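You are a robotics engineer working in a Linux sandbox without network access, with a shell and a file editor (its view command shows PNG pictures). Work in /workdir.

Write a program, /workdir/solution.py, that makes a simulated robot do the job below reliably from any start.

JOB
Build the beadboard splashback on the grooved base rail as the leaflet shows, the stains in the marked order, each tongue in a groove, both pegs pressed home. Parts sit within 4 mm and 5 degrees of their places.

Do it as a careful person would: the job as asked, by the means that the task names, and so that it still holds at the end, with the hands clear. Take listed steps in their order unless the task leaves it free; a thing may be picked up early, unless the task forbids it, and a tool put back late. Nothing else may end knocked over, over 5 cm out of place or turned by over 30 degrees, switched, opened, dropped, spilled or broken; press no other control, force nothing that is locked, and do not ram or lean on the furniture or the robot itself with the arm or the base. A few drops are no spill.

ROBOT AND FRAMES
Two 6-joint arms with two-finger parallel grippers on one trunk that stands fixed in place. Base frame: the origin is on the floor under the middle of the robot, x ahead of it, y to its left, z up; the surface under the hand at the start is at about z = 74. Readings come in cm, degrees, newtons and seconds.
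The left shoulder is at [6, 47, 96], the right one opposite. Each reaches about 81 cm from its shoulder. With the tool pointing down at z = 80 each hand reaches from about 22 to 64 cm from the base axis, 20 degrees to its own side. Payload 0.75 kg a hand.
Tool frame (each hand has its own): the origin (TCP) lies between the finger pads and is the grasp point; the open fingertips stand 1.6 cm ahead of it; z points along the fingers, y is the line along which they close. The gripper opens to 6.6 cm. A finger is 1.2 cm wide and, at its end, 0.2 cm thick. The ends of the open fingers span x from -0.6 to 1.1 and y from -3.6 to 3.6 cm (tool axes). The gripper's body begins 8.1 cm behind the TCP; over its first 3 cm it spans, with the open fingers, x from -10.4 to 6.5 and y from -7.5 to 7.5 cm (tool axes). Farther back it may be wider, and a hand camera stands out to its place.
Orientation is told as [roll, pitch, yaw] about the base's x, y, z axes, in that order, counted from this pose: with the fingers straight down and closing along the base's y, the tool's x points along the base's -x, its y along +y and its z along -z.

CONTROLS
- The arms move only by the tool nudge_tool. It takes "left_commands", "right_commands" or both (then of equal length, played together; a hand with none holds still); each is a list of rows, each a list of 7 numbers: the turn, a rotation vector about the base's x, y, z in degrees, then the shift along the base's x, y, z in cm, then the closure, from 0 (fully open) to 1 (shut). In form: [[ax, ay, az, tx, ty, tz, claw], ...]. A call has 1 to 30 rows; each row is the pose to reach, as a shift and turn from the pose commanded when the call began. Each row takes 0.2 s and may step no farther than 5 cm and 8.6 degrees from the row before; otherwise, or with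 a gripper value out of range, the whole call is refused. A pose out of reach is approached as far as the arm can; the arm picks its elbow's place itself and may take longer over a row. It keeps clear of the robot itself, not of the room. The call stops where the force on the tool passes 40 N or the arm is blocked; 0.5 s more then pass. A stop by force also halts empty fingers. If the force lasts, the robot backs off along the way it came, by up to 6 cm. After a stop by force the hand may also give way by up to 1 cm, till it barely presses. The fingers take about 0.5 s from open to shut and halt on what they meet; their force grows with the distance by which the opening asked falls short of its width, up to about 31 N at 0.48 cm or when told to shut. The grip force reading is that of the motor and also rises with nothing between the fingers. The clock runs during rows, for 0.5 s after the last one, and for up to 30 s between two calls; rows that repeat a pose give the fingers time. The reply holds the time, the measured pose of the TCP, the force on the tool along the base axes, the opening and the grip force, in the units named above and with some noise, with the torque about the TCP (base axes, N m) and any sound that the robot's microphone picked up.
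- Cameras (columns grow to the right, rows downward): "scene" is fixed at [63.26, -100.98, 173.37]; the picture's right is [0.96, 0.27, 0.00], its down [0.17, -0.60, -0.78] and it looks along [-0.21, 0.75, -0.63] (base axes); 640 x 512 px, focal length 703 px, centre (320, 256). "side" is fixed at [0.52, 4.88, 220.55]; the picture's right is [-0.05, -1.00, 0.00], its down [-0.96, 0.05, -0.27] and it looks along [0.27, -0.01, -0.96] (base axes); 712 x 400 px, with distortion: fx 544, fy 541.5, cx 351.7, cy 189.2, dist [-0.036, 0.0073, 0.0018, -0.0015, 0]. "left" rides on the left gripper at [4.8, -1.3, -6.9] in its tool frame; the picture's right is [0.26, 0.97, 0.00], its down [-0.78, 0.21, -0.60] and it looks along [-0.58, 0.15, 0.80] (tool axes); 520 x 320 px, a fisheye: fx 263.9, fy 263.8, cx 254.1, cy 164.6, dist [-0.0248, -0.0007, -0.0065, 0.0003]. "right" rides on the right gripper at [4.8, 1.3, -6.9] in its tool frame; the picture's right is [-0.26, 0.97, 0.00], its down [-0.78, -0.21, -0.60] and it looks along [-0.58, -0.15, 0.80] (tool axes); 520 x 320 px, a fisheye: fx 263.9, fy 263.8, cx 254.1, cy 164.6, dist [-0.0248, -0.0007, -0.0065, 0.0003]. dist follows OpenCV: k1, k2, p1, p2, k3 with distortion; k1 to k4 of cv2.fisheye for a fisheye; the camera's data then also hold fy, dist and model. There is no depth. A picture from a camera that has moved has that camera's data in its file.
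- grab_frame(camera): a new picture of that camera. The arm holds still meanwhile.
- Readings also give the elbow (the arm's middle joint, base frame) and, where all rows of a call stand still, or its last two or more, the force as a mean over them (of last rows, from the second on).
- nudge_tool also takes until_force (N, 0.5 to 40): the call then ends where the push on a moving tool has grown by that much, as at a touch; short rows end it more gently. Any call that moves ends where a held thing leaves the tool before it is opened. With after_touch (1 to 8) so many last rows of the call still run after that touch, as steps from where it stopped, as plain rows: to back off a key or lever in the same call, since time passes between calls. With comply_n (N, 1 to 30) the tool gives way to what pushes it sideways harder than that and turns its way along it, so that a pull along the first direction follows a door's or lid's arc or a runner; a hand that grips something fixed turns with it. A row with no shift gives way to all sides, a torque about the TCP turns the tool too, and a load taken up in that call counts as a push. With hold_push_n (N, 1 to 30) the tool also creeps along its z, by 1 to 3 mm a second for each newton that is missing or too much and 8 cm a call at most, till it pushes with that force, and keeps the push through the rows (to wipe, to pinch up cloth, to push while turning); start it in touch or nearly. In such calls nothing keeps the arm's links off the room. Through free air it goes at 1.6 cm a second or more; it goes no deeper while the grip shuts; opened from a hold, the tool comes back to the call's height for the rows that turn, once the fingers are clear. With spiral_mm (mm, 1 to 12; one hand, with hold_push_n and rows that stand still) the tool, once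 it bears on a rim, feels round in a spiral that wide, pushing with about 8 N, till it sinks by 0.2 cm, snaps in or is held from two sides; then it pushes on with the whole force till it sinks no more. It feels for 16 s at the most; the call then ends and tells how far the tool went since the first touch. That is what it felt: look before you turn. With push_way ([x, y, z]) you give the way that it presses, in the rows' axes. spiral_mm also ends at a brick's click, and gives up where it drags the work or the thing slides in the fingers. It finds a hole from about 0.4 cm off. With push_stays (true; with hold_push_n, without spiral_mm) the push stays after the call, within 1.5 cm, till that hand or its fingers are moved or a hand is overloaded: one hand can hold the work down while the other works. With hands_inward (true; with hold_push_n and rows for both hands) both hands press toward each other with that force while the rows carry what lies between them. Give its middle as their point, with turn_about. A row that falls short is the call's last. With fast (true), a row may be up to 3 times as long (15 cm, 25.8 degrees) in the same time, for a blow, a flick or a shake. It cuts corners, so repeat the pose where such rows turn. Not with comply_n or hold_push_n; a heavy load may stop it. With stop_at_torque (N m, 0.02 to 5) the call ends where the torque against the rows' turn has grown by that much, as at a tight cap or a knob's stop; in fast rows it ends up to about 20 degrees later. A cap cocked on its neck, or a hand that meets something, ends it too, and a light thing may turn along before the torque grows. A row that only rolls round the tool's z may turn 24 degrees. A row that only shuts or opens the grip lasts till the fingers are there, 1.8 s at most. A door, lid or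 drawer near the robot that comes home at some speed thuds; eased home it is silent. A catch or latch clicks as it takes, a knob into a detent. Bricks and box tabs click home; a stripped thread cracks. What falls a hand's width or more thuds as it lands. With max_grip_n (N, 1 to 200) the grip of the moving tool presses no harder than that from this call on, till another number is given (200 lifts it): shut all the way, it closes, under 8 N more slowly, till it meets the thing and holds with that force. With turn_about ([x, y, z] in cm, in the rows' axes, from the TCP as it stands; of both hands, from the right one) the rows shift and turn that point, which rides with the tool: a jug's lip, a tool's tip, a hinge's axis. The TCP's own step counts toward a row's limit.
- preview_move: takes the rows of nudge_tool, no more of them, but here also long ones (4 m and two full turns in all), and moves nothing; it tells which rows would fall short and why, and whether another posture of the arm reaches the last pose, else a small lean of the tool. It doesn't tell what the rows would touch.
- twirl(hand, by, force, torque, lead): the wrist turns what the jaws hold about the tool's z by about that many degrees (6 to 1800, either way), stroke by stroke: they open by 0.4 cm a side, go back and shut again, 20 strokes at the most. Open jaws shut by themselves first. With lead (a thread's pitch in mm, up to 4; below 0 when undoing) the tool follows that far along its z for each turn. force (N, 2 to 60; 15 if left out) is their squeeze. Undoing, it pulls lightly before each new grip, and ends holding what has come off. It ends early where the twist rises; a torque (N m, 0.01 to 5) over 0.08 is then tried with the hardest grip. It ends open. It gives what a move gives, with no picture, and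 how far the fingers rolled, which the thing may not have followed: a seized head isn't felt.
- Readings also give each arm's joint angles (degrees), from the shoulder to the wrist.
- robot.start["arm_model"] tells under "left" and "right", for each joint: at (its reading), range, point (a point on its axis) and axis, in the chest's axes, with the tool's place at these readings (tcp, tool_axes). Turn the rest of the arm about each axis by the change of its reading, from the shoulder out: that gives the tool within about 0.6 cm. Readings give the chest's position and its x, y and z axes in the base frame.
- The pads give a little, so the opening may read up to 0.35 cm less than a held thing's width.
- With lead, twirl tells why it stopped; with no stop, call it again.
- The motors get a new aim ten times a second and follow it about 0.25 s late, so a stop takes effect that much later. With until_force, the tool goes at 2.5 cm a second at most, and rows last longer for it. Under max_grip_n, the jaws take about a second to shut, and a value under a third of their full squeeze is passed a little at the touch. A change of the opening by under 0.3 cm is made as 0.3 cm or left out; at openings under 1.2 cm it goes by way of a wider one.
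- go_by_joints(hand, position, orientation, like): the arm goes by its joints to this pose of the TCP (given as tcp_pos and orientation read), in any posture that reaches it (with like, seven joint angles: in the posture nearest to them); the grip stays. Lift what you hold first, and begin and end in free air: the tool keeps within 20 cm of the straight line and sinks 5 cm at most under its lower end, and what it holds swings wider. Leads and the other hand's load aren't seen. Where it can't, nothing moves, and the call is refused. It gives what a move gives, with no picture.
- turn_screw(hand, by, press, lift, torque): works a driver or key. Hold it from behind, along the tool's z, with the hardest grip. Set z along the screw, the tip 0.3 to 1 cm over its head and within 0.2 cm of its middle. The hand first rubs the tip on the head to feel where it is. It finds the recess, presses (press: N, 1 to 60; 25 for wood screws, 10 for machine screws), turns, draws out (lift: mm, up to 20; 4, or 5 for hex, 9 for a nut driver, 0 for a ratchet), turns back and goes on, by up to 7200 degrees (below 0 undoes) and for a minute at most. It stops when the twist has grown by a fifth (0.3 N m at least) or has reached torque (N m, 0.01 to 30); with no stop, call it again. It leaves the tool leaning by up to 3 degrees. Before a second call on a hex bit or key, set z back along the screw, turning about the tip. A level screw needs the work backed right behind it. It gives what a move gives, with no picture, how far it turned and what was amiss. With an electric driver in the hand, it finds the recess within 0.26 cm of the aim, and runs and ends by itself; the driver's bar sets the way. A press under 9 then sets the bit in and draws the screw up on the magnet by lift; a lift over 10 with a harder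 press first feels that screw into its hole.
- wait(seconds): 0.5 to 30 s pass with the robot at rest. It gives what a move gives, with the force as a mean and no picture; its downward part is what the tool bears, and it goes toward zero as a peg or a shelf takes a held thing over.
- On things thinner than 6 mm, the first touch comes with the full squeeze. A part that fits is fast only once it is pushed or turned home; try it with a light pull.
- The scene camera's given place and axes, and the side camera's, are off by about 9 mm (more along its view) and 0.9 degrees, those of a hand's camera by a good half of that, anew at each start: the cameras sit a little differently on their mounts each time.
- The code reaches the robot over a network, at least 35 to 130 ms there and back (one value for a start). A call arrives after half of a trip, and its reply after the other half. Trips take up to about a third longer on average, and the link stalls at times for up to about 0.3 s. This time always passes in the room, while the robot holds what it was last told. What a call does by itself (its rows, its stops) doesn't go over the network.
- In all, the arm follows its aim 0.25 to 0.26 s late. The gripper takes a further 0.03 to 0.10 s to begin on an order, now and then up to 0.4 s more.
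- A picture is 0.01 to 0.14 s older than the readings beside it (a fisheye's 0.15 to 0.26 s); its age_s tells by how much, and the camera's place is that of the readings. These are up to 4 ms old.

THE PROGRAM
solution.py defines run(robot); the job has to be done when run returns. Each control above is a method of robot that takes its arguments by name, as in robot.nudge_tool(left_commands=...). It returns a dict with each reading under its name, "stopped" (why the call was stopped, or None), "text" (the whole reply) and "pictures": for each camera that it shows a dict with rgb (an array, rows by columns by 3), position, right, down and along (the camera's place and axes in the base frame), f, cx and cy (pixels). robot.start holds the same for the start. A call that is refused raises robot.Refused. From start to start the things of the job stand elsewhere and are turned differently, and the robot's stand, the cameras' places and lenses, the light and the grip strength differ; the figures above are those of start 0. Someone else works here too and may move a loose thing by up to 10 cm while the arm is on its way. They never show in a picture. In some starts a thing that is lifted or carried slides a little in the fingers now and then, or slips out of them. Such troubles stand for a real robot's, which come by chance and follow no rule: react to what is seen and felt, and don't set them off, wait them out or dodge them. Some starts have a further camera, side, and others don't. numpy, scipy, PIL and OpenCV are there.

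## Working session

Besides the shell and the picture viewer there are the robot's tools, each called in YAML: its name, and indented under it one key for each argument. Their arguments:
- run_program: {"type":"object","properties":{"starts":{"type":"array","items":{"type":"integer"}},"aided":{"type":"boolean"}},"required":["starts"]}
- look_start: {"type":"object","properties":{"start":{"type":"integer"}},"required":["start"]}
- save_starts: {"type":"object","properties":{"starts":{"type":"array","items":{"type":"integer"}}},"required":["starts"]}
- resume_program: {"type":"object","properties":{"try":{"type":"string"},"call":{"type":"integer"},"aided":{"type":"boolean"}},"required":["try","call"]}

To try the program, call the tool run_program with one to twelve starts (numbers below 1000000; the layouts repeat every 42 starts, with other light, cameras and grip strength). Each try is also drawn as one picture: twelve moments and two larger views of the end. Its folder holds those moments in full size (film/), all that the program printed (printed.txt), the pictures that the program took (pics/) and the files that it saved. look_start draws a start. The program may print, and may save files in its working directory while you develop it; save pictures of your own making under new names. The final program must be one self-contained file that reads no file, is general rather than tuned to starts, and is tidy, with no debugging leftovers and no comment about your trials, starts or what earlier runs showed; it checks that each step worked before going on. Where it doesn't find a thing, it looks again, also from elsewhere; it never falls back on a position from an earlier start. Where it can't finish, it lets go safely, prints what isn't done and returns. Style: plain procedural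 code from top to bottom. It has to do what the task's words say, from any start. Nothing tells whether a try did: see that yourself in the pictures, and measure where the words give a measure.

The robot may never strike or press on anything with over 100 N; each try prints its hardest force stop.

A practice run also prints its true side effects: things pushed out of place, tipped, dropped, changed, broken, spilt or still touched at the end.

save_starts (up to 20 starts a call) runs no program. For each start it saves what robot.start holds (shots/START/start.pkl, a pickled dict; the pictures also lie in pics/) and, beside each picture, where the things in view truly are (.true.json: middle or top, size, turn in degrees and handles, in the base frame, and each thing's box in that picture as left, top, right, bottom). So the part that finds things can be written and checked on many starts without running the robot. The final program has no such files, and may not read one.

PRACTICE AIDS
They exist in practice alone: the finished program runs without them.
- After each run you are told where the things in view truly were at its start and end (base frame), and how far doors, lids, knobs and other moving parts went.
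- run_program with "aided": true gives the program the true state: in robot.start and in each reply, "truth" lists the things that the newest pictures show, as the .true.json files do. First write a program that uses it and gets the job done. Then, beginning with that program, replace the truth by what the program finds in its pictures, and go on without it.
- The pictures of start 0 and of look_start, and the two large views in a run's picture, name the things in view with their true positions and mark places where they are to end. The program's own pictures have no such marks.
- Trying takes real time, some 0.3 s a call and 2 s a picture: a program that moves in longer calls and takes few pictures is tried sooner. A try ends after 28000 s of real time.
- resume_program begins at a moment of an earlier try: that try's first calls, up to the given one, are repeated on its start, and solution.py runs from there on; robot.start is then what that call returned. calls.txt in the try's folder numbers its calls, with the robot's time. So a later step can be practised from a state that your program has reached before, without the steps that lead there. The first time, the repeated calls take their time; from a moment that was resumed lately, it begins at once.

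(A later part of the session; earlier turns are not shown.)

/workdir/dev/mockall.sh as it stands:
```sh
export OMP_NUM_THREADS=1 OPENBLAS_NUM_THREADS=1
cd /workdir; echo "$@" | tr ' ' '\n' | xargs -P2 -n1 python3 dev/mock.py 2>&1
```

```bash
cd /workdir; (bash dev/mockall.sh 0 13 26 30 > /tmp/mock.txt 2>&1 &) ; cat src/p6*.py src/p7*.py
```

```text
# ---------------------------------------------------------------- room to move

FINGER_TAPER = np.array([(-7.5, -3, 3, 2.8), (-5.5, -2.7, 2.7, 2.6), (-2.5, -1.6, 1.7, 2.0), (1.6, -0.25, 0.9, 0.25)])
AMPLE = 3.0
TABLE_HALF_WIDTH = 60.0
ROBOT_STAND = Record(boxes=np.array([[(-20, -58, 70), (18.2, 58, 83.2)]]))


def hand_balls(arm, opening):
    """Balls (x, y, z, radius) in the tool's frame that cover the hand."""
    balls = [(4.8, -1.3 * arm.side, -6.9, 2.2), (0, 0, -12, 4.4), (0, 0, -16, 4.4), (0, 0, -20, 4.4)]
    for z in (1.6, 0.7, -0.3, -1.4, -2.5, -4, -5.5, -7):
        low, high, thick = (np.interp(z, FINGER_TAPER[:, 0], FINGER_TAPER[:, k]) for k in (1, 2, 3))
        balls += [(x, side * (opening / 2 + y), z, 0) for x in np.linspace(low, high, 2 if z > -2 else 3)
                  for y in (0, thick) for side in (-1, 1)]
    return np.r_[balls, grid([-1.6, 1.6], np.linspace(-6.2, 6.2, 6), [-9.2], [2]),
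                 grid([-8.8, -6.8, -4.6], [-0.9, 0.9], [-11.4, -9.1], [2.1])]


def hand_shape(arm, opening):
    half, camera = opening / 2, -1.3 * arm.side
    return Record(boxes=np.array([(-1.4, 1.5, -half - 1.4, half + 1.4, -1, 1.6),
                                  (-2.7, 2.7, -half - 2.6, half + 2.6, -7.5, -1), (-3, 3, -7.5, 7.5, -11, -7.5),
                                  (-3.6, 3.6, -3.6, 3.6, -23, -8), (-10.4, -3, -2.3, 2.3, -13, -7.5),
                                  (3, 6.5, camera - 1.6, camera + 1.6, -9, -5.3)]).reshape(-1, 3, 2).transpose(0, 2, 1))


def body_of(arm):
    """The hand, forearm and upper arm as things."""
    frames = true_links(arm, arm.joints)
    limb = Record(boxes=np.array([[(-4, -4, -3), (4.5, 4, 33)]]))
    return [Record(T=frames[6], shape=hand_shape(arm, arm.width)), Record(T=frames[2], shape=limb),
            Record(T=frames[1] @ spin(1, arm.crank), shape=limb)]


def other(arm):
    return state.arms[arm is state.arms[0]]


def room(points, radii, things):
    """For each set of balls (sets by balls by 3), their least distance from the things, up to AMPLE."""
    least = np.full(len(points), AMPLE)
    for thing in things:
        boxes = thing.shape.boxes
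        low, high = boxes[:, 0].min(0), boxes[:, 1].max(0)
        extent = abs(thing.T[:3, :3]) @ (high - low) / 2 + AMPLE
        sets, balls = np.nonzero((abs(points - apply(thing.T, (low + high) / 2)) < extent + radii[:, None]).all(2))
        local = apply(inv(thing.T), points[sets, balls])[:, None]
        beyond = np.maximum(boxes[:, 0] - local, local - boxes[:, 1])
        distance = norm(np.maximum(beyond, 0), axis=2) + np.minimum(beyond.max(2), 0)
        np.minimum.at(least, sets, distance.min(1) - radii[balls])
    return least


def clearance(arm, path, opening, things, carried=()):
    """The least distance of the arm, and of points that it carries, pose by pose: from the things, and from the table."""
    frames = true_links(arm, path)
    hand, fore = hand_balls(arm, opening), grid([0], [0], np.arange(2, 29, 4), [4.2])
    hand = np.r_[hand, np.c_[np.reshape(carried, (-1, 3)), np.zeros(len(carried))]]
    points = np.concatenate([apply(frames[6], hand[:, :3]), apply(frames[2], fore[:, :3])], 1)
    radii = np.r_[hand[:, 3], fore[:, 3]]
    sideways = abs((points[:, :len(hand)] - state.fixture.T[:3, 3]) @ state.fixture.T[:3, 0]) + hand[:, 3]
    stand = Record(T=base_error(arm, arm.corrections), shape=ROBOT_STAND)
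    return np.array([np.minimum(room(points, radii, [*things, stand]), TABLE_HALF_WIDTH - sideways.max(1)),
                     (points[..., 2] - radii).min(1) - TABLE + 0.2])


def free_way(arm, path, opening=0.0):
    """Clearance along a path for the arm as it is now (or opened wider), with what it holds, from everything else."""
    carried = apply(arm.grip, arm.held.shape.skin) if arm.held else ()
    return clearance(arm, path, max(arm.width, opening), obstacles(arm.held) + body_of(other(arm)), carried).min(0)


def joint_line(corners):
    """Joint readings along straight lines through the corners, at most some 2 cm apart at the hand."""
    counts = np.ceil(abs(np.diff(corners, axis=0)) @ [60, 55, 45, 25, 30, 12] / 2).astype(int)
    return np.concatenate([np.linspace(a, b, count, endpoint=False)
                           for a, b, count in zip(corners, corners[1:], counts)] + [corners[-1:], corners[-1:]])


def ways_out(arm, u):
    """The joint readings u, and those from which the tool is drawn back or up by a few cm with the most room."""
    tool = true_links(arm, u)[-1]
    moves = grid((-7, 0, 7), (-7, 0, 7), (0, 5, 10)) - 3 * tool[:3, 2]
    outs = solve(arm, np.array([shift(*move) @ tool for move in moves]))
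    outs = outs[np.isfinite(strain(outs)) & (abs(outs - u).max(1) < 45 * DEG)]
    least = sum(free_way(arm, u + share * (outs - u)) for share in (0.25, 0.5, 1)) if len(outs) else []
    return np.r_[[u], outs[np.argsort(least)[:-4:-1]]]


def find_route(arm, goal):
    """A short path of joint readings to goal that keeps clear of everything, or None."""
    random = np.random.default_rng(1)
    start = arm.joints
    ends = free_way(arm, np.array([start, goal]))
    if ends[1] < min(ends[0], 0) - 0.5:
        return None
    exits, entries = ways_out(arm, start), ways_out(arm, goal)
    routes = [np.array([start, a, b, goal]) for a in exits for b in entries]
    for size in np.geomspace(0.15, 1.2, 400):
        a, b = random.choice(exits), random.choice(entries)
        vias = a + np.sort(random.uniform(-0.1, 1.1, (2, 1)), 0) * (b - a)
        vias += size * (random.normal(size=(2, 6)) * [0.3, 0.25, 0.3, 0.4, 0.4, 0.4] + [0, -0.4, 0.1, 0, 0, 0])
        routes.append(np.r_[[start, a], np.clip(vias, JOINT_LOW + 0.05, JOINT_HIGH - 0.05), [b, goal]])
    tight = None
    for corners in sorted(routes, key=lambda c: norm(np.diff(c, axis=0) * [3, 3, 2, 1, 1, 1], axis=1).sum()):
        path = joint_line(corners)
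        steps = np.arange(len(path))
        ample, least = (np.minimum(most, np.minimum(ends[0] + growth * steps, ends[1] + growth * steps[::-1]) - 0.3)
                        for most, growth in ((2.2, 0.2), (1.0, 0.05)))
        need = least if tight is None else ample
        if (free_way(arm, path[::5]) >= need[::5]).all():
            free = free_way(arm, path)
            if (free >= ample).all():
                return path
            if tight is None and (free >= least).all():
                tight = path
    return tight


# ---------------------------------------------------------------- moving

class Setback(Exception):
    """Raised when a step has not gone as planned and has to be begun anew."""


def take_in(reply):
    """Notes a reply's readings, and moves what is held along with the hands."""
    for arm in state.arms:
        take_reading(arm, reply)
        if arm.held:
            arm.held.T = tool_pose(arm) @ arm.grip


def send(arms, paths, touching=False):
    """One call that takes the arms through joint readings, a row each."""
    commands, ends = {}, []
    for arm, path in zip(arms, paths):
        if not np.isfinite(path).all():
            raise Setback("a pose is out of reach")
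        origin, slack, rows = links(arm, arm.command)[-1], arm.slack, []
        for before, u in zip(np.r_[[arm.aim], path], path):
            slack = np.clip(slack + (u - before) / (0.1 * DEG), -1, 1)
            command = u + lag(arm, u, slack)
            move = gap(links(arm, command)[-1], origin)
            rows.append([*(move[3:] / DEG).tolist(), *move[:3].tolist(), 1 - arm.opening / OPENING])
        commands[arm.name + "_commands"] = rows
        ends.append((path[-1], command, slack))
    reply = state.robot.nudge_tool(**commands)
    take_in(reply)
    fell_short = False
    for arm, end in zip(arms, ends):
        arm.aim, arm.command, arm.slack = end
        far_off = not touching and abs(arm.joints - arm.aim).max() > 3 * DEG
        if reply["stopped"] or far_off:
            arm.slack = np.zeros(6)
            arm.aim, arm.command = arm.joints, arm.joints + lag(arm, arm.joints, arm.slack)
        elif not touching:
            arm.command += 0.5 * (arm.joints - arm.aim)
        fell_short |= far_off
    for arm in arms:
        if arm.held and arm.opening == 0 and arm.width < 0.25:
            raise Setback(f"the {arm.held.kind} slipped out of the fingers")
    if (reply["stopped"] or fell_short) and not touching:
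        raise Setback("the arm did not get where it was sent")
    return reply


def glide(arms, paths, pace=3.0, touching=False):
    """Takes the arms along paths of joint readings, easing in and out, at most pace cm a row."""
    paths = [np.r_[[arm.aim], path] for arm, path in zip(arms, paths)]
    if not np.isfinite(paths).all():
        raise Setback("a pose is out of reach")
    steps = []
    for arm, path in zip(arms, paths):
        tools = links(arm, path)[-1]
        moves = np.array([gap(B, A) for A, B in zip(tools, tools[1:])])
        steps += [norm(moves[:, :3], axis=1) / pace, norm(moves[:, 3:], axis=1) / (1.9 * DEG * pace),
                  abs(np.diff(path, axis=0)).max(1) / (2.5 * DEG * pace)]
    progress = np.r_[0, np.cumsum(np.max(steps, 0) + 1e-6)]
    calls = int(np.ceil(progress[-1] / 22))
    for call in range(calls):
        share = np.linspace(0, 1, 2 + int(1.3 * progress[-1] / calls))[1:]
        marks = (call + 0.5 * share + 0.25 * (1 - np.cos(np.pi * share))) * progress[-1] / calls
        reply = send(arms, [np.stack([np.interp(marks, progress, u) for u in path.T], 1) for path in paths], touching)
    return reply


def resting_joints(arm):
    return np.array([-18 * arm.side, -8, 85, 0, 85, 0]) * DEG


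def travel(arm, goal):
    """Takes the arm through free air to these joint readings; if need be, empty hands go up and aside first."""
    if not np.isfinite(goal).all():
        raise Setback("a pose is out of reach")
    path = find_route(arm, goal)
    for mover in (other(arm), arm):
        if path is None and not (mover.held and mover is not arm):
            aside = find_route(mover, resting_joints(mover))
            if aside is not None:
                glide([mover], [aside[1:]])
                path = find_route(arm, goal)
    if path is None:
        raise Setback(f"the {arm.name} arm finds no free way")
    glide([arm], [path[1:]])


def rest(arm):
    """Takes the arm up and aside."""
    if abs(arm.joints - resting_joints(arm)).max() > 3 * DEG:
        travel(arm, resting_joints(arm))


def aimed_pose(arm):
    return true_links(arm, arm.aim)[-1]


def straight(arms, goals, pace=1.0, touching=False):
    """Moves the tools along straight lines to their goals."""
    count = max(len(between(aimed_pose(arm), goal)) for arm, goal in zip(arms, goals))
    lines = [np.array([nudged(aimed_pose(arm), f * gap(goal, aimed_pose(arm))) for f in np.linspace(0, 1, count)[1:]])
             for arm, goal in zip(arms, goals)]
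    return glide(arms, [solve(arm, line) for arm, line in zip(arms, lines)], pace, touching)


def touch_table(arm):
    """Lowers the fingertips, which are just over the table, onto it, and takes the pressure off them again."""
    straight([arm], [shift(z=-0.3) @ aimed_pose(arm)], 0.3, touching=True)
    arm.aim, arm.slack = arm.joints, np.zeros(6)
    send([arm], [arm.aim[None]], touching=True)


def set_fingers(arms, opening):
    if any(arm.opening != opening for arm in arms):
        for arm in arms:
            arm.opening = opening
        send(arms, [arm.aim[None] for arm in arms], touching=True)


# ---------------------------------------------------------------- looking

def cover(shot, things, margin):
    """Which pixels these things cover, grown by margin."""
    mask = np.zeros_like(shot.usable)
    for thing in things:
        for low, high in thing.shape.boxes + [[-margin], [margin]]:
            long = np.argmax(high - low)
            cuts = np.linspace(low[long], high[long], 2 + int((high - low)[long] / 5))
            for a, b in zip(cuts, cuts[1:]):
                low[long], high[long] = a, b
                points = apply(inv(shot.T) @ thing.T, grid(*np.linspace(low, high, 3).T))
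                points = points[points[:, 2] > 0.3 * norm(points, axis=1)]
                if len(points) > 2:
                    cv2.fillConvexPoly(mask, cv2.convexHull(project(shot.lens, points).round().astype(np.int32)), 1)
    return mask > 0


def hand_shot(arm, picture):
    shot = make_shot(picture, arm.gains)
    arm.joints = shot.joints = joints_for(arm, shot.T @ inv(arm.mount))
    shot.T = tool_pose(arm) @ camera_mount(arm)
    shot.other_arm = cover(shot, body_of(other(arm)), 0.3)
    sort_pixels(shot, own_fingers(arm, shot) | shot.other_arm)
    register(arm, shot)
    if arm.held:
        arm.held.T = tool_pose(arm) @ arm.grip
        shot.T = tool_pose(arm) @ camera_mount(arm)
    return shot


def is_gone(shot, thing):
    """Whether the picture shows bare table where the thing should lie."""
    box = thing.shape.boxes[0]
    points = apply(thing.T, box.mean(0) + 0.8 * np.linspace(-0.5, 0.5, 9)[:, None] * (box[1] - box[0]) * (np.ptp(box, axis=0) > 5))
    eye = shot.T[:3, 3]
    seen = in_view(shot, points) & (first_hit(eye, points - eye, obstacles(thing)) > 1) & (norm(points - eye, axis=1) < 40)
    solid = sample(cv2.dilate(shot.solid, np.ones((7, 7), np.uint8)), pixels(shot, points))
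    return (solid[seen] < 0.2).sum() > 2


def take_shot(arm):
    """A picture from the hand's camera, with its true pose; things that it shows to have been moved count as lost."""
    time.sleep(0.3)
    shot = hand_shot(arm, state.robot.grab_frame(camera=arm.name)["pictures"][arm.name])
    for thing in state.things:
        if thing.where == "table" and is_gone(shot, thing):
            thing.where = "lost"
    return shot


def frames_along(ways):
    """Poses whose z axes point along these ways."""
    ways = unit(np.asarray(ways, float))
    return spin(2, np.arctan2(ways[..., 1], ways[..., 0])) @ spin(1, np.arccos(ways[..., 2]))


def line_of_sight(arm):
    """The way, in the tool's axes, in which the camera sees past the fingers and what they hold."""
    ways = unit(np.array([(-0.34, 0.09 * arm.side, 0.94), (-0.25, 0.5, 0.9), (-0.25, -0.5, 0.9)]))
    if not arm.held:
        return ways[0]
    rays = unit(apply(arm.grip, arm.held.shape.skin) - camera_mount(arm)[:3, 3])
    return ways[(ways @ rays.T).max(1).argmin()]


def viewpoint(arm, target, toward, distance, subject=None):
    """Joint readings from which the camera sees target, as nearly as may be from the side that toward points to."""
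    random = np.random.default_rng(2)
    ways = unit(unit(np.array(toward, float)) + random.normal(size=(90, 3)) * np.linspace(0, 0.8, 90)[:, None])
    ranges = distance * np.exp((0.5 + random.normal(size=90)) * np.linspace(0, 0.35, 90)).clip(0.8, None)
    rolls = spin(2, np.arange(16) * np.pi / 8) @ inv(frames_along(line_of_sight(arm)))
    tools = frames_along(-ways)[:, None] @ rolls
    eyes = target + ranges[:, None] * ways
    tools[..., :3, 3] = eyes[:, None] - tools[..., :3, :3] @ camera_mount(arm)[:3, 3]
    u = solve(arm, tools)
    hidden = first_hit(target, eyes - target, obstacles(subject, state.fixture) + body_of(other(arm))) < 1
    costs = 3 * norm(ways - ways[0], axis=1) + 3 * abs(np.log(ranges / distance)) + 5 * hidden
    costs = (costs[:, None] + strain(u) + 0.25 * np.nan_to_num(norm(u - arm.joints, axis=2))).ravel()
    u = u.reshape(-1, 6)[np.argsort(costs)[:min(300, np.isfinite(costs).sum())]]
    for group in np.array_split(u, 10):
        free = np.nonzero(free_way(arm, group, 0 if arm.held else OPENING) > 2.5)[0]
        if len(free):
            return group[free[0]]
    if distance > 45:
        raise Setback(f"the {arm.name} camera finds no place to look from")
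    return viewpoint(arm, target, toward, 1.5 * distance, subject)


def nearer_arm(point):
    return state.arms[int(point[1] < 0)]


def look_at(arm, target, toward, distance=22.0, subject=None):
    """A picture of target, from the side that toward (in the panel's axes) points to."""
    travel(arm, viewpoint(arm, target, state.fixture.T[:3, :3] @ toward, distance, subject))
    if not arm.held and arm.opening < OPENING:
        set_fingers([arm], OPENING)
    return take_shot(arm)


def spread_about(T, shifts, turns, thing):
    """Covariance of a thing's pose when it shifts and turns by these deviations about the frame T."""
    lever = np.eye(6)
    lever[:3, 3:] = np.cross(np.eye(3), thing.T[:3, 3] - T[:3, 3]).T
    return lever @ spread_of(T, shifts, turns) @ lever.T


def look_over_half(arm):
    """Pictures of the arm's half of the table, from above and from the front."""
    rest(other(arm))
    views = ((20, -10, (0, -0.2, 1)), (28, -14, (0.4, -0.4, 1)), (24, 4, (0.2, -0.1, 1)),
             (8, 6, (0.4, -0.2, 1)), (4, -12, (0.3, 0, 1)), (12, -2, (0.1, -1, 0.8)))
    return [look_at(arm, in_panel(-arm.side * x, y)[:3, 3], np.multiply(toward, (-arm.side, 1, 1)), 32) for x, y, toward in views]


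def look_over_table():
    return [shot for arm in state.arms for shot in look_over_half(arm)]


def survey():
    """Takes each camera over its half of the table, and learns from that where the hands truly are."""
    firsts = [hand_shot(arm, state.robot.start["pictures"][arm.name]) for arm in state.arms]
    shots = []
    for arm, first in zip(state.arms, firsts):
        own = [first] + look_over_half(arm)
        if len(arm.sightings) < 3:
            raise GiveUp(f"the {arm.name} camera does not find the rail")
        arm.finger_fit = fit_fingers(arm, own)
        calibrate(arm)
        for shot in own:
            sort_pixels(shot, own_fingers(arm, shot) | shot.other_arm)
            register(arm, shot)
        shots += own
    return shots
```

```bash
cd /workdir; cat src/pc*.py src/pa*.py
```

```text
# ---------------------------------------------------------------- the job

TRIES = 10
GROOVE_SHADE = 0.15


def look_closely(thing, toward):
    """A close picture of a lying thing from the side that toward (in the base's axes) points to."""
    shot = look_at(nearer_arm(thing.T[:3, 3]), thing.T[:3, 3], state.fixture.T[:3, :3].T @ toward, 18, thing)
    confirm([shot], thing, lying_doubts(thing))
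    return shot


def settle_groove(thing):
    """Looks for the groove of a lying post, board or cap, turns its pose to suit, and tells whether it saw one."""
    inward = 2 if thing.kind == "cap" else 0
    half_turn = spin(2 - inward, np.pi)
    if thing.T[:3, inward] @ (1, 0, -2) < 0:
        thing.T = thing.T @ half_turn
    first = groove_shade(look_closely(thing, 1.1 * UP - thing.T[:3, inward]), thing)
    if first > (0.5 if thing.kind == "board" else GROOVE_SHADE):
        return True
    thing.T = thing.T @ half_turn
    underneath = thing.T[2, inward] > 0.8
    second = GROOVE_SHADE if underneath else groove_shade(look_closely(thing, 1.1 * UP - thing.T[:3, inward]), thing)
    if first > second:
        thing.T = thing.T @ half_turn
    return max(first, second) > GROOVE_SHADE


def settle_tongue(post):
    """Turns the pose of the lying tongued post so that the tongue is on the side where pictures from above show it."""
    across, along, shots = post.T[:3, 0], post.T[:3, 2], []
    for slants in ((-0.5 * along, 0.1 * along), (0.45 * across, -0.45 * across)):
        shots += [look_closely(post, UP + slant) for slant in slants]
        if fit_tongue(shots, post, lying_doubts(post)[0]) > 0.15:
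            return


def seats_under(thing):
    """The places in the racks and the panel, close to where the thing was last, in which it may have come to stand."""
    x = (inv(state.fixture.T) @ thing.T)[0, 3]
    turned = spin(2, np.pi * (thing.T[:3, 0] @ state.fixture.T[:3, 0] < 0))
    free = board_x(sum(board.where == "panel" for board in things_of("board")))
    end = np.sign(x) * POST_X
    places = {"board": [(np.clip(x, free, 21), 0, SLOT_FLOOR + 8)], "cap": [(0, 0, CAP_TOP - 1.1)],
              "peg": [(end, 0, CAP_TOP - 0.7), (end, 0, CAP_TOP + 0.7)]}.get(thing.kind, [(end, 0, POST_Z)])
    seats = [(in_panel(*place), "panel") for place in places] + [(T, "rack") for T in free_slots() if thing.kind == "board"]
    return [(T @ turned, where) for T, where in seats if norm((T - thing.T)[:2, 3]) < 3 and thing.T[2, 2] > 0.9]


def search(thing):
    """Finds a lost thing: standing or lying around where it was last seen, else anywhere on the table."""
    last, below = thing.T, thing.T[:3, 3] * (1, 1, 0) + TABLE * UP
    arm = nearer_arm(below)
    for seat, thing.where in seats_under(thing):
        thing.T, distance = seat, 14 if thing.kind == "peg" else 22
        shots = [look_at(arm, seat[:3, 3], (aside, -1, 0.7), distance, thing) for aside in (-0.4, 0.4)]
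        if fit_at_seat(shots, thing, seat) > 0.55:
            return
    thing.T, thing.where = last, "lost"
    rest(other(arm))
    shots = [look_at(arm, below, toward, 30) for toward in ((-0.6, -0.3, 1), (0.6, -0.3, 1), (0, 0.3, 1))]
    if not find_on_table(shots, thing, True) and not find_on_table(shots + look_over_table(), thing, True):
        raise Setback(f"the {thing.kind} is nowhere to be seen")
    thing.stayed = norm(thing.T[:2, 3] - below[:2]) < 0.5
    thing.has_fallen |= last[2, 3] > TABLE + 4
    if thing.kind == "peg" and on_its_head(thing.T):
        thing.T = min(thing.T @ ROLLS, key=lambda T: pick_costs(thing, obstacles(thing), T).min())
    if thing.kind == "cap":
        ends = apply(thing.T, [(-24, 0, 0), (24, 0, 0)])
        find_ends(shots + [look_at(nearer_arm(end), end, (0, -0.3, 1), 26, thing) for end in ends], thing)
    if thing.kind in ("grooved post", "board", "cap"):
        settle_groove(thing)
    if thing.kind == "tongued post":
        settle_tongue(thing)


def release_slipped():
    """Where a grip has given way: counts its thing as lost, and takes the opened hands up and away from it."""
    arms = holders()
    if any(abs(arm.width - arm.grasp.thickness + 0.1) > min(0.5, 0.4 * arm.grasp.thickness) for arm in arms):
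        arms[0].held.where = "lost"
        for arm in arms:
            arm.held = None
        set_fingers(arms, arms[0].grasp.opening)
        straight(arms, [shift(z=3) @ aimed_pose(arm) @ BACK_OFF[2] for arm in arms], touching=True)


def recover(afresh):
    """After a setback: finds what is lost, and takes the free hands aside; if afresh, a held thing is put down first."""
    release_slipped()
    for lost in lost_things():
        search(lost)
    for arm in state.arms:
        if not arm.held:
            rest(arm)
    if afresh and len(holders()) == 1:
        set_aside(holders()[0].held)


def attempt(action, thing, *details):
    """Does one step of the job with a thing, beginning it anew after a setback."""
    for tried in range(TRIES):
        try:
            if tried or lost_things():
                recover(afresh=tried % 3 == 2)
            result = action(thing, *details)
            for arm in state.arms:
                arm.failed_at.clear()
            return result
        except (Setback, ValueError, state.robot.Refused) as setback:
            reason = str(setback)
            for arm in state.arms:
                arm.failed_at.append(arm.joints)
            if thing.where == "table":
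                thing.where = "lost"
    raise GiveUp(reason)


def take_stock():
    """Finds everything on the table, and returns the stains that the rail's marks ask for."""
    pictures = state.robot.start["pictures"]
    find_fixture([pictures[name] for name in ("scene", "side") if name in pictures])
    shots = survey()
    for place, score in likely_places(table_map(shots), "leaflet", 1):
        add_thing("leaflet", place @ spin(0, -30 * DEG), "fixed")
    for kind in ("cap", "grooved post", "grooved post", "peg", "peg"):
        find_on_table(shots, add_thing(kind, in_panel(0, -12), "lost"))
    marks = match_stains(shots)
    posts = sorted(things_of("grooved post"), key=lambda post: post.T[1, 3])
    tongued = next((mate for post, mate in zip(posts, posts[::-1]) if attempt(settle_groove, post)), None)
    if tongued is None:
        raise GiveUp("neither post shows a groove")
    tongued.kind, tongued.shape = "tongued post", SHAPES["tongued post"]
    attempt(settle_tongue, tongued)
    return marks


def next_board(stain, index):
    """The board of this stain that is handiest for this place: from the rack on its side, from the front."""
    boards = [board for board in things_of("board") if board.where == "rack" and board.stain == stain]
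    if not boards:
        raise GiveUp(f"there is no {stain} board left")
    return min(boards, key=lambda board: abs(board.T[1, 3] - in_panel(board_x(index))[1, 3]) + board.T[0, 3])


def ready_cap(cap):
    """Brings the cap to the front of the rail, if the standing panel would keep the hands from it."""
    if cap.where == "hand" or cap_grasps(cap, cap_way(cap.T), once_built(cap))[1] > 8:
        park_cap(cap)


def ready_peg(peg):
    """Brings the peg to the front of the rail, if the standing panel would keep the hands from it."""
    lying = peg.where == "table"
    if lying and pick_costs(peg, once_built(peg)).min() < 1.5 and (inv(state.fixture.T) @ peg.T)[1, 3] < 0:
        return
    if lying and pick_costs(peg, obstacles(peg)).min() >= 4:
        board = min((each for each in things_of("board") if each.where == "rack"),
                    key=lambda each: abs(each.T[1, 3] - 3 * peg.T[1, 3]) + 2 * each.T[0, 3])
        attempt(sweep_peg, board, peg)
        if board.where != "rack":
            attempt(rack_again, board)
    park_peg(peg)


def build(open_steps):
    """Builds the splashback in the leaflet's order, striking each step off the list once it is checked."""
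    marks = take_stock()
    cap = things_of("cap")[0]
    state.things.sort(key=lambda thing: -thing.T[1, 3])
    attempt(ready_cap, cap)
    for peg in sorted(things_of("peg"), key=lambda each: abs(each.T[1, 3] - state.fixture.T[1, 3])):
        attempt(ready_peg, peg)
    attempt(stand_post, things_of("tongued post")[0], -1)
    open_steps.pop(0)
    for index, stain in enumerate(marks):
        attempt(set_board, next_board(stain, index), index)
        open_steps.pop(0)
    attempt(stand_post, things_of("grooved post")[0], 1)
    open_steps.pop(0)
    attempt(put_cap, cap)
    open_steps.pop(0)
    for peg in things_of("peg"):
        attempt(set_peg, peg)
        open_steps.pop(0)


def free_hands():
    """Puts down whatever is still held: in a proper place if that can be done, else straight below."""
    try:
        release_slipped()
        if len(holders()) == 1:
            set_aside(holders()[0].held)
    finally:
        if holders():
            put_down(holders())


def as_far_as_possible(action, *details):
    """Does something, and returns what kept it from being finished, if anything did."""
    try:
        action(*details)
    except Exception as reason:
        return str(reason) or type(reason).__name__
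    return None


def run(robot):
    state.robot = robot
    state.things = []
    state.arms = [make_arm(robot.start, name) for name in ("left", "right")]
    for arm in state.arms:
        begin_calibration(arm, robot.start["pictures"][arm.name])
    open_steps = ["left post", *(f"board {n + 1}" for n in range(BOARD_COUNT)), "right post", "cap", "left peg", "right peg"]
    reason = as_far_as_possible(build, open_steps)
    print(f"Not done: {', '.join(open_steps)} ({reason})." if reason else "The splashback is built.")
    as_far_as_possible(free_hands)
    as_far_as_possible(set_fingers, state.arms, OPENING)
    for arm in state.arms:
        if as_far_as_possible(rest, arm):
            print(f"The {arm.name} arm could not be taken aside.")
# ---------------------------------------------------------------- picking up and handing over

def refit(shots, thing, doubts, enough=0.8):
    """Fits the thing to the pictures, with ever wider doubts about its pose, and tells how well the best one fits."""
    before, best = thing.T, (0.3, thing.T)
    for doubt in doubts:
        thing.T = before
        share = fit_outline(shots, thing, thing, doubt).share
        if share > best[0] + 0.05:
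            best = (share, thing.T)
        if share > enough:
            break
    thing.T = best[1]
    return best[0] if best[1] is not before else 0.0


def fit_tongue(shots, post, doubt):
    """Fits the tongued post with its tongue on either side, keeps the better, and tells by how much that is better."""
    scores, poses = [], []
    for post.T in (post.T, post.T @ shift(0.2) @ spin(2, np.pi)):
        fit = fit_outline(shots, post, post, doubt)
        scores.append(fit.share + fit.clearness)
        poses.append(post.T)
    post.T = poses[np.argmax(scores)]
    return np.ptp(scores)


def confirm(shots, thing, doubts):
    """Fits the thing to the pictures once more; it is a setback if it has left its place on the table."""
    if thing.where != "lost" and refit(shots, thing, doubts) < 0.55 and thing.where == "table" and not thing.stayed:
        thing.where = "lost"
    if thing.where == "lost":
        raise Setback(f"the {thing.kind} is no longer where it was")


def seat_in_fingers(arm, thing, grasp):
    """Notes that the arm holds the thing, squared up and centred by the pads."""
    now = inv(tool_pose(arm)) @ thing.T
    closing = grasp.G[:3, 1].round() if thing.kind == "board" else grasp.G[:3, 1]
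    now = twist(np.r_[0, 0, 0, np.cross(now[:3, :3] @ closing, [0, 1, 0])]) @ now
    now[1, 3] = inv(grasp.G)[1, 3]
    arm.held, arm.grip, arm.grasp, thing.where = thing, now, grasp, "hand"
    thing.T = tool_pose(arm) @ arm.grip


def holders():
    return [arm for arm in state.arms if arm.held]


def holding(arm):
    """The grasp with which the arm truly holds its thing."""
    return Record(**{**vars(arm.grasp), "G": inv(arm.grip)})


def close_on(arms, thing, grasps, doubts):
    """Comes up to the thing, looks at it once more, and grips it."""
    for arm, grasp in zip(arms, grasps):
        set_fingers([arm], min(arm.opening, grasp.opening))
        travel(arm, solve(arm, thing.T @ grasp.G @ BACK_OFF[-1]))
        set_fingers([arm], grasp.opening)
    confirm([take_shot(arm) for arm in arms], thing, doubts)
    if lost_things() and thing.where != "hand":
        raise Setback("a thing on the table has been moved")
    straight(arms, [thing.T @ grasp.G @ BACK_OFF[-2] for grasp in grasps], 1.5)
    straight(arms, [thing.T @ grasp.G for grasp in grasps], 0.7)
    if thing.kind == "peg":
        touch_table(arms[0])
    set_fingers(arms, 0)
    if any(not -0.3 < arm.width - grasp.thickness < 0.3 for arm, grasp in zip(arms, grasps)):
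        back_off(arms, grasps[0].opening)
        if thing.where != "hand":
            thing.where = "lost"
        raise Setback(f"the fingers missed the {thing.kind}")
    seen = thing.T
    for arm, grasp in zip(arms, grasps):
        below_table = min(gap(tool_pose(arm), seen @ grasp.G)[2], 0) * (thing.kind == "peg")
        thing.T = shift(z=below_table) @ seen
        seat_in_fingers(arm, thing, grasp)


def back_off(arms, opening):
    """Opens the fingers and draws them back."""
    for arm in arms:
        arm.held = None
    set_fingers(arms, opening)
    straight(arms, [aimed_pose(arm) @ BACK_OFF[-1] for arm in arms], 1.5)


def let_go(arms, where):
    arms[0].held.where = where
    back_off(arms, arms[0].grasp.opening)


def lies_flat(thing):
    return abs(thing.T[2, :3]).max() > np.cos(2 * DEG) and thing.T[2, 3] < TABLE + 2


def on_its_head(T):
    return T[2, 2] < -0.9


def lying_doubts(thing):
    """How a thing may lie on the table otherwise than thought: a little, or having been shifted."""
    if not lies_flat(thing):
        return [spread_of(thing.T, (size, size, size), (4 * size, 4 * size, 8 * size)) for size in (0.25, 0.8)]
    turn = 10 if thing.kind == "peg" else 3
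    return [spread_of(np.eye(4), (size, size, 0.02), (0.1, 0.1, turn * (size + 0.3))) for size in (0.3, 1.0)]


def pick_up(arms, thing, grasps):
    standing = [spread_of(np.eye(4), (0.2, 0.2, 0.02), (0.7, 0.7, 1))]
    close_on(arms, thing, grasps, lying_doubts(thing) if thing.where == "table" else standing)
    straight(arms, [shift(z=4.5) @ aimed_pose(arm) for arm in arms], 1.2)


def grip_doubts(arm):
    """How the thing may sit otherwise than thought: a little, or having slid."""
    sizes = ((0.15, 5), (0.3, 16)) if arm.held.kind == "peg" else ((0.25, 2), (0.6, 6), (1.2, 14))
    return [spread_about(tool_pose(arm) @ shift(z=1), (slide, 0.05, slide), (0.5, turn, 1), arm.held) for slide, turn in sizes]


def measure_grip(arms, shots):
    """Finds from pictures how the thing sits in the fingers, and tells whether they showed it."""
    thing = arms[0].held
    share = refit(shots, thing, grip_doubts(arms[0]))
    if share < 0.7 and len(shots) > 1 and thing.kind in UPRIGHTS:
        slide_to_fit(shots, thing)
    for arm in arms:
        arm.grip = inv(tool_pose(arm)) @ thing.T
    return share > 0


def choose_meeting(giver, plan, level, to_beat):
    """The taker's grasp and the giver's joint readings for a handover, with at most level more to follow; or None."""
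    thing, taker, held = giver.held, other(giver), holding(giver)
    allow_handovers(plan, level)
    costs = handover_costs(giver, held, reach_costs(giver, [held], MEETINGS)[0], plan, level, 0.2)
    costs[costs >= to_beat] = np.inf
    costs += 0.05 * np.argsort(np.argsort(costs, 1), 1)
    for best in np.argsort(costs, axis=None)[:min(600, np.isfinite(costs).sum())]:
        g, m = np.unravel_index(best, costs.shape)
        grasp, meeting = plan.grasps[g], MEETINGS[m]
        giving, taking = solve(giver, meeting @ held.G @ BACK_OFF), solve(taker, meeting @ grasp.G @ BACK_OFF)
        if not np.isfinite(strain(np.r_[giving, taking])).all():
            continue
        posed = Record(**{**vars(giver), "joints": giving[0]})
        if (free_way(giver, giving[:1]).min() > 2 and clearance(giver, giving, OPENING, obstacles(thing)).min() > 2
                and clearance(taker, taking, grasp.opening, obstacles(thing) + body_of(posed)).min() > 0.3):
            return grasp, giving[0]
    return None


def hand_over(giver, grasp, joints):
    """Holds the thing out at these joint readings; the other hand looks at it from the side, and takes it with this grasp."""
    thing, taker = giver.held, other(giver)
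    rest(taker)
    travel(giver, joints)
    own = take_shot(giver)
    side = tool_pose(giver)[:3, 1]
    side *= np.sign(side @ (taker.shoulder + 20 * UP - thing.T[:3, 3]))
    measure_grip([giver], [own, look_at(taker, thing.T[:3, 3], side @ state.fixture.T[:3, :3], 22, thing)])
    close_on([taker], thing, [grasp], grip_doubts(giver)[:1])
    back_off([giver], giver.grasp.opening)
    rest(giver)


def fetch(thing, plan):
    """Gets the thing into a hand that can bring it in; returns that arm and the best way in for it."""
    if thing.where != "hand":
        make_room(thing)
        arm, grasp = choose_pick(thing, plan)
        rest(other(arm))
        pick_up([arm], thing, [grasp])
    for left in range(plan.levels)[::-1]:
        arm = holders()[0]
        costs = way_costs(arm, thing, [holding(arm)], plan)
        meeting = choose_meeting(arm, plan, left - 1, costs.min() - 1) if left and costs.min() > 5 else None
        if meeting is None:
            break
        hand_over(arm, *meeting)
    if np.isinf(costs.min()):
        raise Setback(f"the {thing.kind} cannot be brought in as it is held")
    return arm, plan.ways[costs.argmin()]


def carry_to(arm, T):
    travel(arm, solve(arm, T @ inv(arm.grip)))


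def move_thing(arms, T, pace=1.0, touching=False):
    return straight(arms, [T @ inv(arm.grip) for arm in arms], pace, touching)
```

```bash
cd /workdir; cat src/pb*.py | head -330
```

```text
# ---------------------------------------------------------------- putting parts in

def off_place(T, goal):
    """How far T is from goal: sideways, in height, and in degrees."""
    v = gap(T, goal)
    return norm(v[:2]), v[2], norm(v[3:]) / DEG


def watch(arm, target, distance=24.0):
    """A picture by the other hand's camera of what this arm works on."""
    return look_at(other(arm), target, (0.5 * arm.side, -0.9, 0.4), distance, arm.held)


def follow(arms, way, allowed=0.6):
    """Takes the held thing along a way in, and tells whether nothing held it back by more than is allowed."""
    for T in way[-2::-1]:
        reply = move_thing(arms, T, 0.45, touching=True)
        if reply["stopped"] or max(gap(tool_pose(arm) @ arm.grip, T)[2] for arm in arms) > allowed:
            return False
    return True


def hold_over(arm, way):
    """Takes the held thing to the start of its way in, once both cameras have shown how it sits in the fingers."""
    carry_to(arm, way[-1])
    own = take_shot(arm)
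    if not measure_grip([arm], [own, watch(arm, arm.held.T[:3, 3] - 3 * UP)]):
        raise Setback(f"the cameras do not show the {arm.held.kind} in the hand")
    move_thing([arm], way[-1])


def lower_in(arm, way, where="panel"):
    """Brings the held thing in along the way, under the other hand's camera, and lets go of it once it stands."""
    thing = arm.held
    for aside in (0, 0, 0.17, -0.17, 0.35, -0.35):
        hold_over(arm, way)
        follow([arm], shift(*aside * state.fixture.T[:3, 1]) @ way)
        measure_grip([arm], [take_shot(other(arm))])
        sideways, height, turn = off_place(thing.T, way[0])
        if height < 1.0 and sideways < 1.2 and turn < 8:
            let_go([arm], where)
            return
        straight([arm], [shift(z=way[-1, 2, 3] - thing.T[2, 3]) @ aimed_pose(arm)], 0.7)
    raise Setback(f"the {thing.kind} does not go in")


def standing_doubts(thing, seat):
    """How a part that stands in a seat may lean or be shifted."""
    foot = seat @ shift(z=thing.shape.boxes[:, 0, 2].min())
    return [spread_about(foot, (size, 0.05, 0.5 * size), (3 * size, 4 * size, size), thing) for size in (0.25, 0.8)]


def fit_at_seat(shots, thing, seat):
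    """Fits a part that should stand at the seat to the pictures, and tells how well it fits: 0 if they do not show it there."""
    share = refit(shots, thing, standing_doubts(thing, seat))
    wood = np.concatenate([shot.wood[cover(shot, [thing], -0.1) & (shot.usable > 0)] for shot in shots])
    return share if off_place(thing.T, seat)[1] > -0.5 and (share > 0.75 or wood.sum() > 0.55 * wood.size) else 0.0


def inspect(thing, goal, shots):
    """Finds in the pictures how a part stands that should be at goal, and tells how far it is from there."""
    if not fit_at_seat(shots, thing, goal):
        thing.T, thing.where = goal, "lost"
        raise Setback(f"the {thing.kind} is not to be seen in its place")
    return off_place(thing.T, goal)


def make_way(arm, tools):
    """Takes the other arm aside if it stands near any of these poses of the tool."""
    path = solve(arm, tools)
    if (clearance(arm, path, arm.width, body_of(other(arm))) < clearance(arm, path, arm.width, [])).any():
        rest(other(arm))


def come_up(arm, T, way, run_up):
    """Takes the shut fingertips along way till they are just short of the pose T, and tells by how much they stay behind."""
    start, end = shift(*-run_up * way) @ T, shift(*-0.8 * way) @ T
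    set_fingers([arm], 0)
    make_way(arm, between(start, shift(*2 * way) @ T))
    travel(arm, solve(arm, start))
    straight([arm], [end], 0.7, touching=True)
    return gap(end, tool_pose(arm))[:3] @ way


def press_down(thing, point, force):
    """Presses straight down on a level face of the thing, which is to end at point; returns the arm that did."""
    arm, T, cost = choose_poke(shift(*point) @ spin(0, np.pi), (0.6, 0.6), 0, (0, 15, 30, 45), 3, obstacles(thing))
    if np.isinf(cost):
        raise Setback(f"no fingertip reaches the {thing.kind}")
    come_up(arm, T, -UP, 3)
    for share in (0.4, 0.7, 1, 1):
        u = solve(arm, shift(z=max(gap(tool_pose(arm), T)[2] - 0.4, 0)) @ T)
        wrench = -share * force * np.r_[UP, np.cross(1.6 * T[:3, 2], UP)]
        if glide([arm], [[u + wrench @ jacobian(arm, u) / STIFFNESS]], 0.4, touching=True)["stopped"]:
            break
    straight([arm], [shift(z=3) @ T])
    return arm


def rub_in(arm, T, way, press, rub):
    """Presses the fingertips along way to press cm beyond the pose T, while they rub to and fro by rub."""
    depths = np.linspace(-0.8, press, 29)[1:]
    sways = np.sin(np.arange(28) * np.pi / 4) * (depths > 0)
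    path = solve(arm, np.array([shift(*depth * way + sway * rub) @ T for depth, sway in zip(depths, sways)]))
    send([arm], [path[np.isfinite(strain(path))]], True)


def stands_in_mortise(post, goal):
    sideways, height, turn = off_place(post.T, goal)
    return post.where == "panel" and sideways < 0.4 and height < 0.3 and turn < 3


def stand_post(post, side):
    """Stands a post in its mortise; the second one leans out as it goes in, to take the last tongue from below."""
    goal = in_panel(side * POST_X, 0, POST_Z)
    if not stands_in_mortise(post, goal):
        stations = ((0, -0.2, 0), (0, 2.4, 0), (0, 3.9, 0), (0, 6.5, 0)) if side < 0 else (
            (0, -0.2, 0), (0, 1, 0), (-0.1, 2.1, 0), (0, 2.2, 6), (0, 3.9, 6), (1.0, 6.5, 6))
        way = np.array([goal @ shift(x, 0, height - 8.85) @ spin(1, lean * DEG) @ shift(z=8.85) for x, height, lean in stations])
        arm, way = fetch(post, make_plan(post, [way], [0]))
        lower_in(arm, way)
        post.T = goal
        inspect(post, goal, [take_shot(other(arm))])
    if not stands_in_mortise(post, goal):
        raise Setback(f"the {post.kind} does not stand upright in its mortise")
    post.T = goal


def stands_in_slot(board):
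    T = inv(state.fixture.T) @ board.T
    return board.where == "panel" and abs(T[1, 3]) < 0.7 and T[2, 3] < SLOT_FLOOR + 8.9 and min(T[0, 0], abs(T[2, 2])) > 0.98


def push_board(board, goal, press, rub):
    """Pushes a board along the slot, low on its tongue, to goal or as near as one arm reaches; returns that arm."""
    along = goal[:3, 0]
    space = max(gap(board.T, goal)[:3] @ along, 0)
    for short in np.arange(0, max(space - 1, 0.1), 2):
        end, run_up = goal @ shift(short), space - short + 1.7
        face = end @ shift(2.4, 0, RAIL_TOP - SLOT_FLOOR - 6.3) @ spin(1, -np.pi / 2)
        pushed = Record(T=end @ shift(-1.0), shape=board.shape)
        arm, T, cost = choose_poke(face, (1.2, 0.25), 0.7, (0, 20, 35, 50, 65, 80, 95), run_up, obstacles(board) + [pushed])
        if np.isfinite(cost):
            behind = come_up(arm, T, -along, run_up)
            if behind < 1.5 and not short:
                rub_in(arm, T, -along, press, rub * goal[:3, 1])
            behind = max(gap(T, tool_pose(arm))[:3] @ -along, 0)
            board.T = end @ shift(behind)
            straight([arm], [shift(*(behind + 2.5) * along) @ T])
            if behind > 2:
                raise Setback("a board jams in the slot")
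            return arm
    raise Setback("no fingertip reaches the board")


def set_board(board, index):
    """Stands the board in the rail's slot, clear of the last one, and pushes it onto that one's tongue."""
    goal = in_panel(board_x(index), 0, SLOT_FLOOR + 8)
    if not stands_in_slot(board):
        gaps = [1.4] + [space for space in (3, 6, 10, 15) if board_x(index) + space < 21.5]
        ways = [np.array([goal @ shift(space + x, 0, height) for x, height in ((0, -0.1), (0, 0.9), (0, 2.3), (1, 5))])
                for space in gaps]
        lower_in(*fetch(board, make_plan(board, ways, 0.15 * np.array(gaps))))
    for press, rub, allowed in ((2.4, 0.5, 0.18), (2.8, 0.8, 0.22), (3.2, 0.4, 0.27)):
        arm = push_board(board, goal, press, rub)
        sideways, height, turn = inspect(board, goal, [look_at(arm, board.T[:3, 3], (0.1, -1, 0.45), 22, board)])
        if sideways < allowed and height < 0.3 and turn < 2:
            board.T = goal
            return
    if board.has_fallen and sideways > 0.35:
        board.T = board.T @ spin(2, np.pi)
        raise Setback("a board that has fallen seems to stand the wrong way round")
    raise Setback("a board does not go onto the tongue")


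def cap_grasps(cap, way, things):
    """A grasp near its own end of the cap for each arm, for taking it along the way, and their cost."""
    grasps, total = [], 0
    for arm in state.arms:
        end = spin(2, np.pi * (arm.side * way[0, 1, 0] < 0))
        choice = [Record(**{**vars(g), "G": end @ g.G}) for g in CAP_END_GRASPS]
        costs = handling_costs(arm, cap, choice, way, things) + handling_costs(arm, cap, choice, way[:-3:-1], things)
        grasps.append(choice[costs.argmin()])
        total += costs.min()
    return grasps, total


def cap_way(T):
    """The cap's poses from T, straight up and over the panel, down to its place."""
    goal = in_panel(0, 0, CAP_TOP - 1.1)
    goal = goal @ spin(2, np.pi * (T[:3, 0] @ goal[:3, 0] < 0))
    over = shift(z=3.5) @ goal
    up = shift(z=over[2, 3] - T[2, 3]) @ T
    return np.r_[between(T, up, 6), between(up, over, 6), [goal]]


def take_cap(cap):
    """Picks the cap up with both hands; lays it ready first where it has to."""
    if cap.where == "hand" or np.isinf(cap_grasps(cap, cap_way(cap.T), obstacles(cap))[1]):
        park_cap(cap)
    grasps, cost = cap_grasps(cap, cap_way(cap.T), obstacles(cap))
    if np.isinf(cost):
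        raise Setback("the hands cannot bring the cap to its place")
    for arm in state.arms:
        rest(arm)
    pick_up(state.arms, cap, grasps)


def lower_cap(cap):
    """Lowers the groove of the cap, held by both hands, over the posts and the boards."""
    arms = state.arms
    over, goal = cap_way(cap.T)[-2:]
    move_thing(arms, shift(z=over[2, 3] - cap.T[2, 3]) @ cap.T, 2)
    for aside in (0, 0.15, -0.15, 0.3, -0.3):
        move_thing(arms, over, 1.5)
        refit([take_shot(arm) for arm in arms], cap, [spread_of(cap.T, (size, 0.15, size), (1, 2 * size, 0.3)) for size in (0.3, 0.8)])
        for arm in arms:
            arm.grip = inv(tool_pose(arm)) @ cap.T
        if follow(arms, shift(*aside * goal[:3, 1]) @ raised(goal, (-0.3, 0.3, 1.5, 3.5))):
            break
    move_thing(arms, goal, 0.4, touching=True)
    let_go(arms, "panel")
    cap.T = goal


def put_cap(cap):
    """Puts the cap on the posts and sees that it sits down on both."""
    if not all(arm.held for arm in state.arms):
        take_cap(cap)
    lower_cap(cap)
    goal = cap.T
    for _ in range(3):
        shots = [look_at(arm, in_panel(-20 * arm.side, 0, CAP_TOP)[:3, 3], (-0.3 * arm.side, -1, 0.4), 20, cap) for arm in state.arms]
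        inspect(cap, goal, shots)
        find_ends(shots, cap)
        if off_place(cap.T, goal)[0] > 0.38:
            break
        ends = apply(cap.T, [(-20, 0, 1.1), (20, 0, 1.1)])
        if ends[:, 2].max() < TABLE + CAP_TOP + 0.25:
            return
        press_down(cap, ends[ends[:, 2].argmax()], 18)
    raise Setback("the cap does not sit down on the posts")


PEG_TIP = (0, 0, -1.9)
PEG_TOUCHES = ((0.12, 0), (0.34, 0), (-0.08, 0), (0.22, 0.16), (0.22, -0.16), (0, 0.16), (0, -0.16), (0.55, 0), (-0.28, 0))


def arm_for(peg):
    return state.arms[things_of("peg")[1] is peg]


def hole_of(arm):
    return in_panel(-arm.side * POST_X, 0, CAP_TOP)


def insertions(arm):
    return [raised(hole_of(arm) @ roll, (0.5, 3.1)) for roll in ROLLS]


def peg_costs(arm, peg, things):
    """For each grasp of the head: what it takes the arm to bring the peg into its own hole."""
    return np.min([handling_costs(arm, peg, HEAD_GRASPS, way, things) for way in insertions(arm)], 0)


def take_peg(peg, arm):
    """Picks the peg up by its head so that the arm can set it; lays it ready first where it has to."""
    inserting = peg_costs(arm, peg, obstacles(peg))
    if (inserting + handling_costs(arm, peg, HEAD_GRASPS, raised(peg.T))).min() > 4:
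        park_peg(peg)
    costs = inserting + handling_costs(arm, peg, HEAD_GRASPS, raised(peg.T))
    if np.isinf(costs.min()):
        raise Setback("no grasp brings the peg to its hole")
    rest(other(arm))
    pick_up([arm], peg, [HEAD_GRASPS[costs.argmin()]])


def measure_peg(arm, shot, least_turn=0.0):
    """Finds from the hand's own picture how the peg sits in the fingers, also if it has been turned far in them.

    A turn of less than least_turn degrees is put down to the picture, which shows depth poorly, and left out.
    """
    peg, fits = arm.held, []
    before = peg.T
    axis = before[:3, :3].T @ tool_pose(arm)[:3, 1]
    for turn in (0, -15, 15, -30, 30, -45, 45, -65, 65):
        peg.T = before @ shift(z=1.3) @ twist(np.r_[0, 0, 0, turn * DEG * axis]) @ shift(z=-1.3)
        doubt = spread_about(tool_pose(arm) @ shift(z=1), (0.2, 0.08, 0.2), (1.5, 5, 1), peg)
        fit = fit_outline([shot], peg, peg, doubt)
        fits.append((fit.share * min(fit.length / 30, 1) - 0.08 * (turn != 0), peg.T))
        if fits[-1][0] > 0.8:
            break
    share, T = max(fits, key=lambda entry: entry[0])
    peg.T = T if share > 0.4 and off_place(T, before)[2] >= least_turn else before
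    if share <= 0.4:
        raise Setback("the camera does not show the peg in the hand")
    arm.grip = inv(tool_pose(arm)) @ peg.T


def sight_hole(peg, arm):
    """Holds the peg upright over the arm's own hole, and returns the pose in which it would be home in it."""
    for _ in range(4):
        arm, way = fetch(peg, make_plan(peg, insertions(arm), np.zeros(len(ROLLS)), [holding(arm)]))
        carry_to(arm, way[-1])
        measure_peg(arm, take_shot(arm))
        if off_place(peg.T, way[-1])[2] < 6:
            break
    shots = []
    for aside in (-2.5, 2.5):
        move_thing([arm], shift(*aside * tool_pose(arm)[:3, 1] * (1, 1, 0)) @ way[-1])
        shots.append(take_shot(arm))
    for shot in shots:
        shot.T = true_links(arm, shot.joints)[-1] @ camera_mount(arm)
    return pose(way[0, :3, :3], find_hole(shots, hole_of(arm)) - 0.7 * UP)


def steady_at(arm, T):
    """Brings the held peg's tip exactly to where it is at the pose T, always from the same side; returns the aim for that."""
    aim, side = T, 0.5 * tool_pose(arm)[:3, 1] * (1, 1, 0)
    for _ in range(5):
        for offset in (side + UP, 0.4 * UP, 0 * UP):
            move_thing([arm], shift(*offset) @ aim, 0.5, touching=True)
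        miss = apply(arm.held.T, PEG_TIP) - apply(T, PEG_TIP)
        if norm(miss[:2]) < 0.05:
            break
        aim = shift(*-0.8 * miss) @ aim
    return aim


def start_peg(peg, arm):
```

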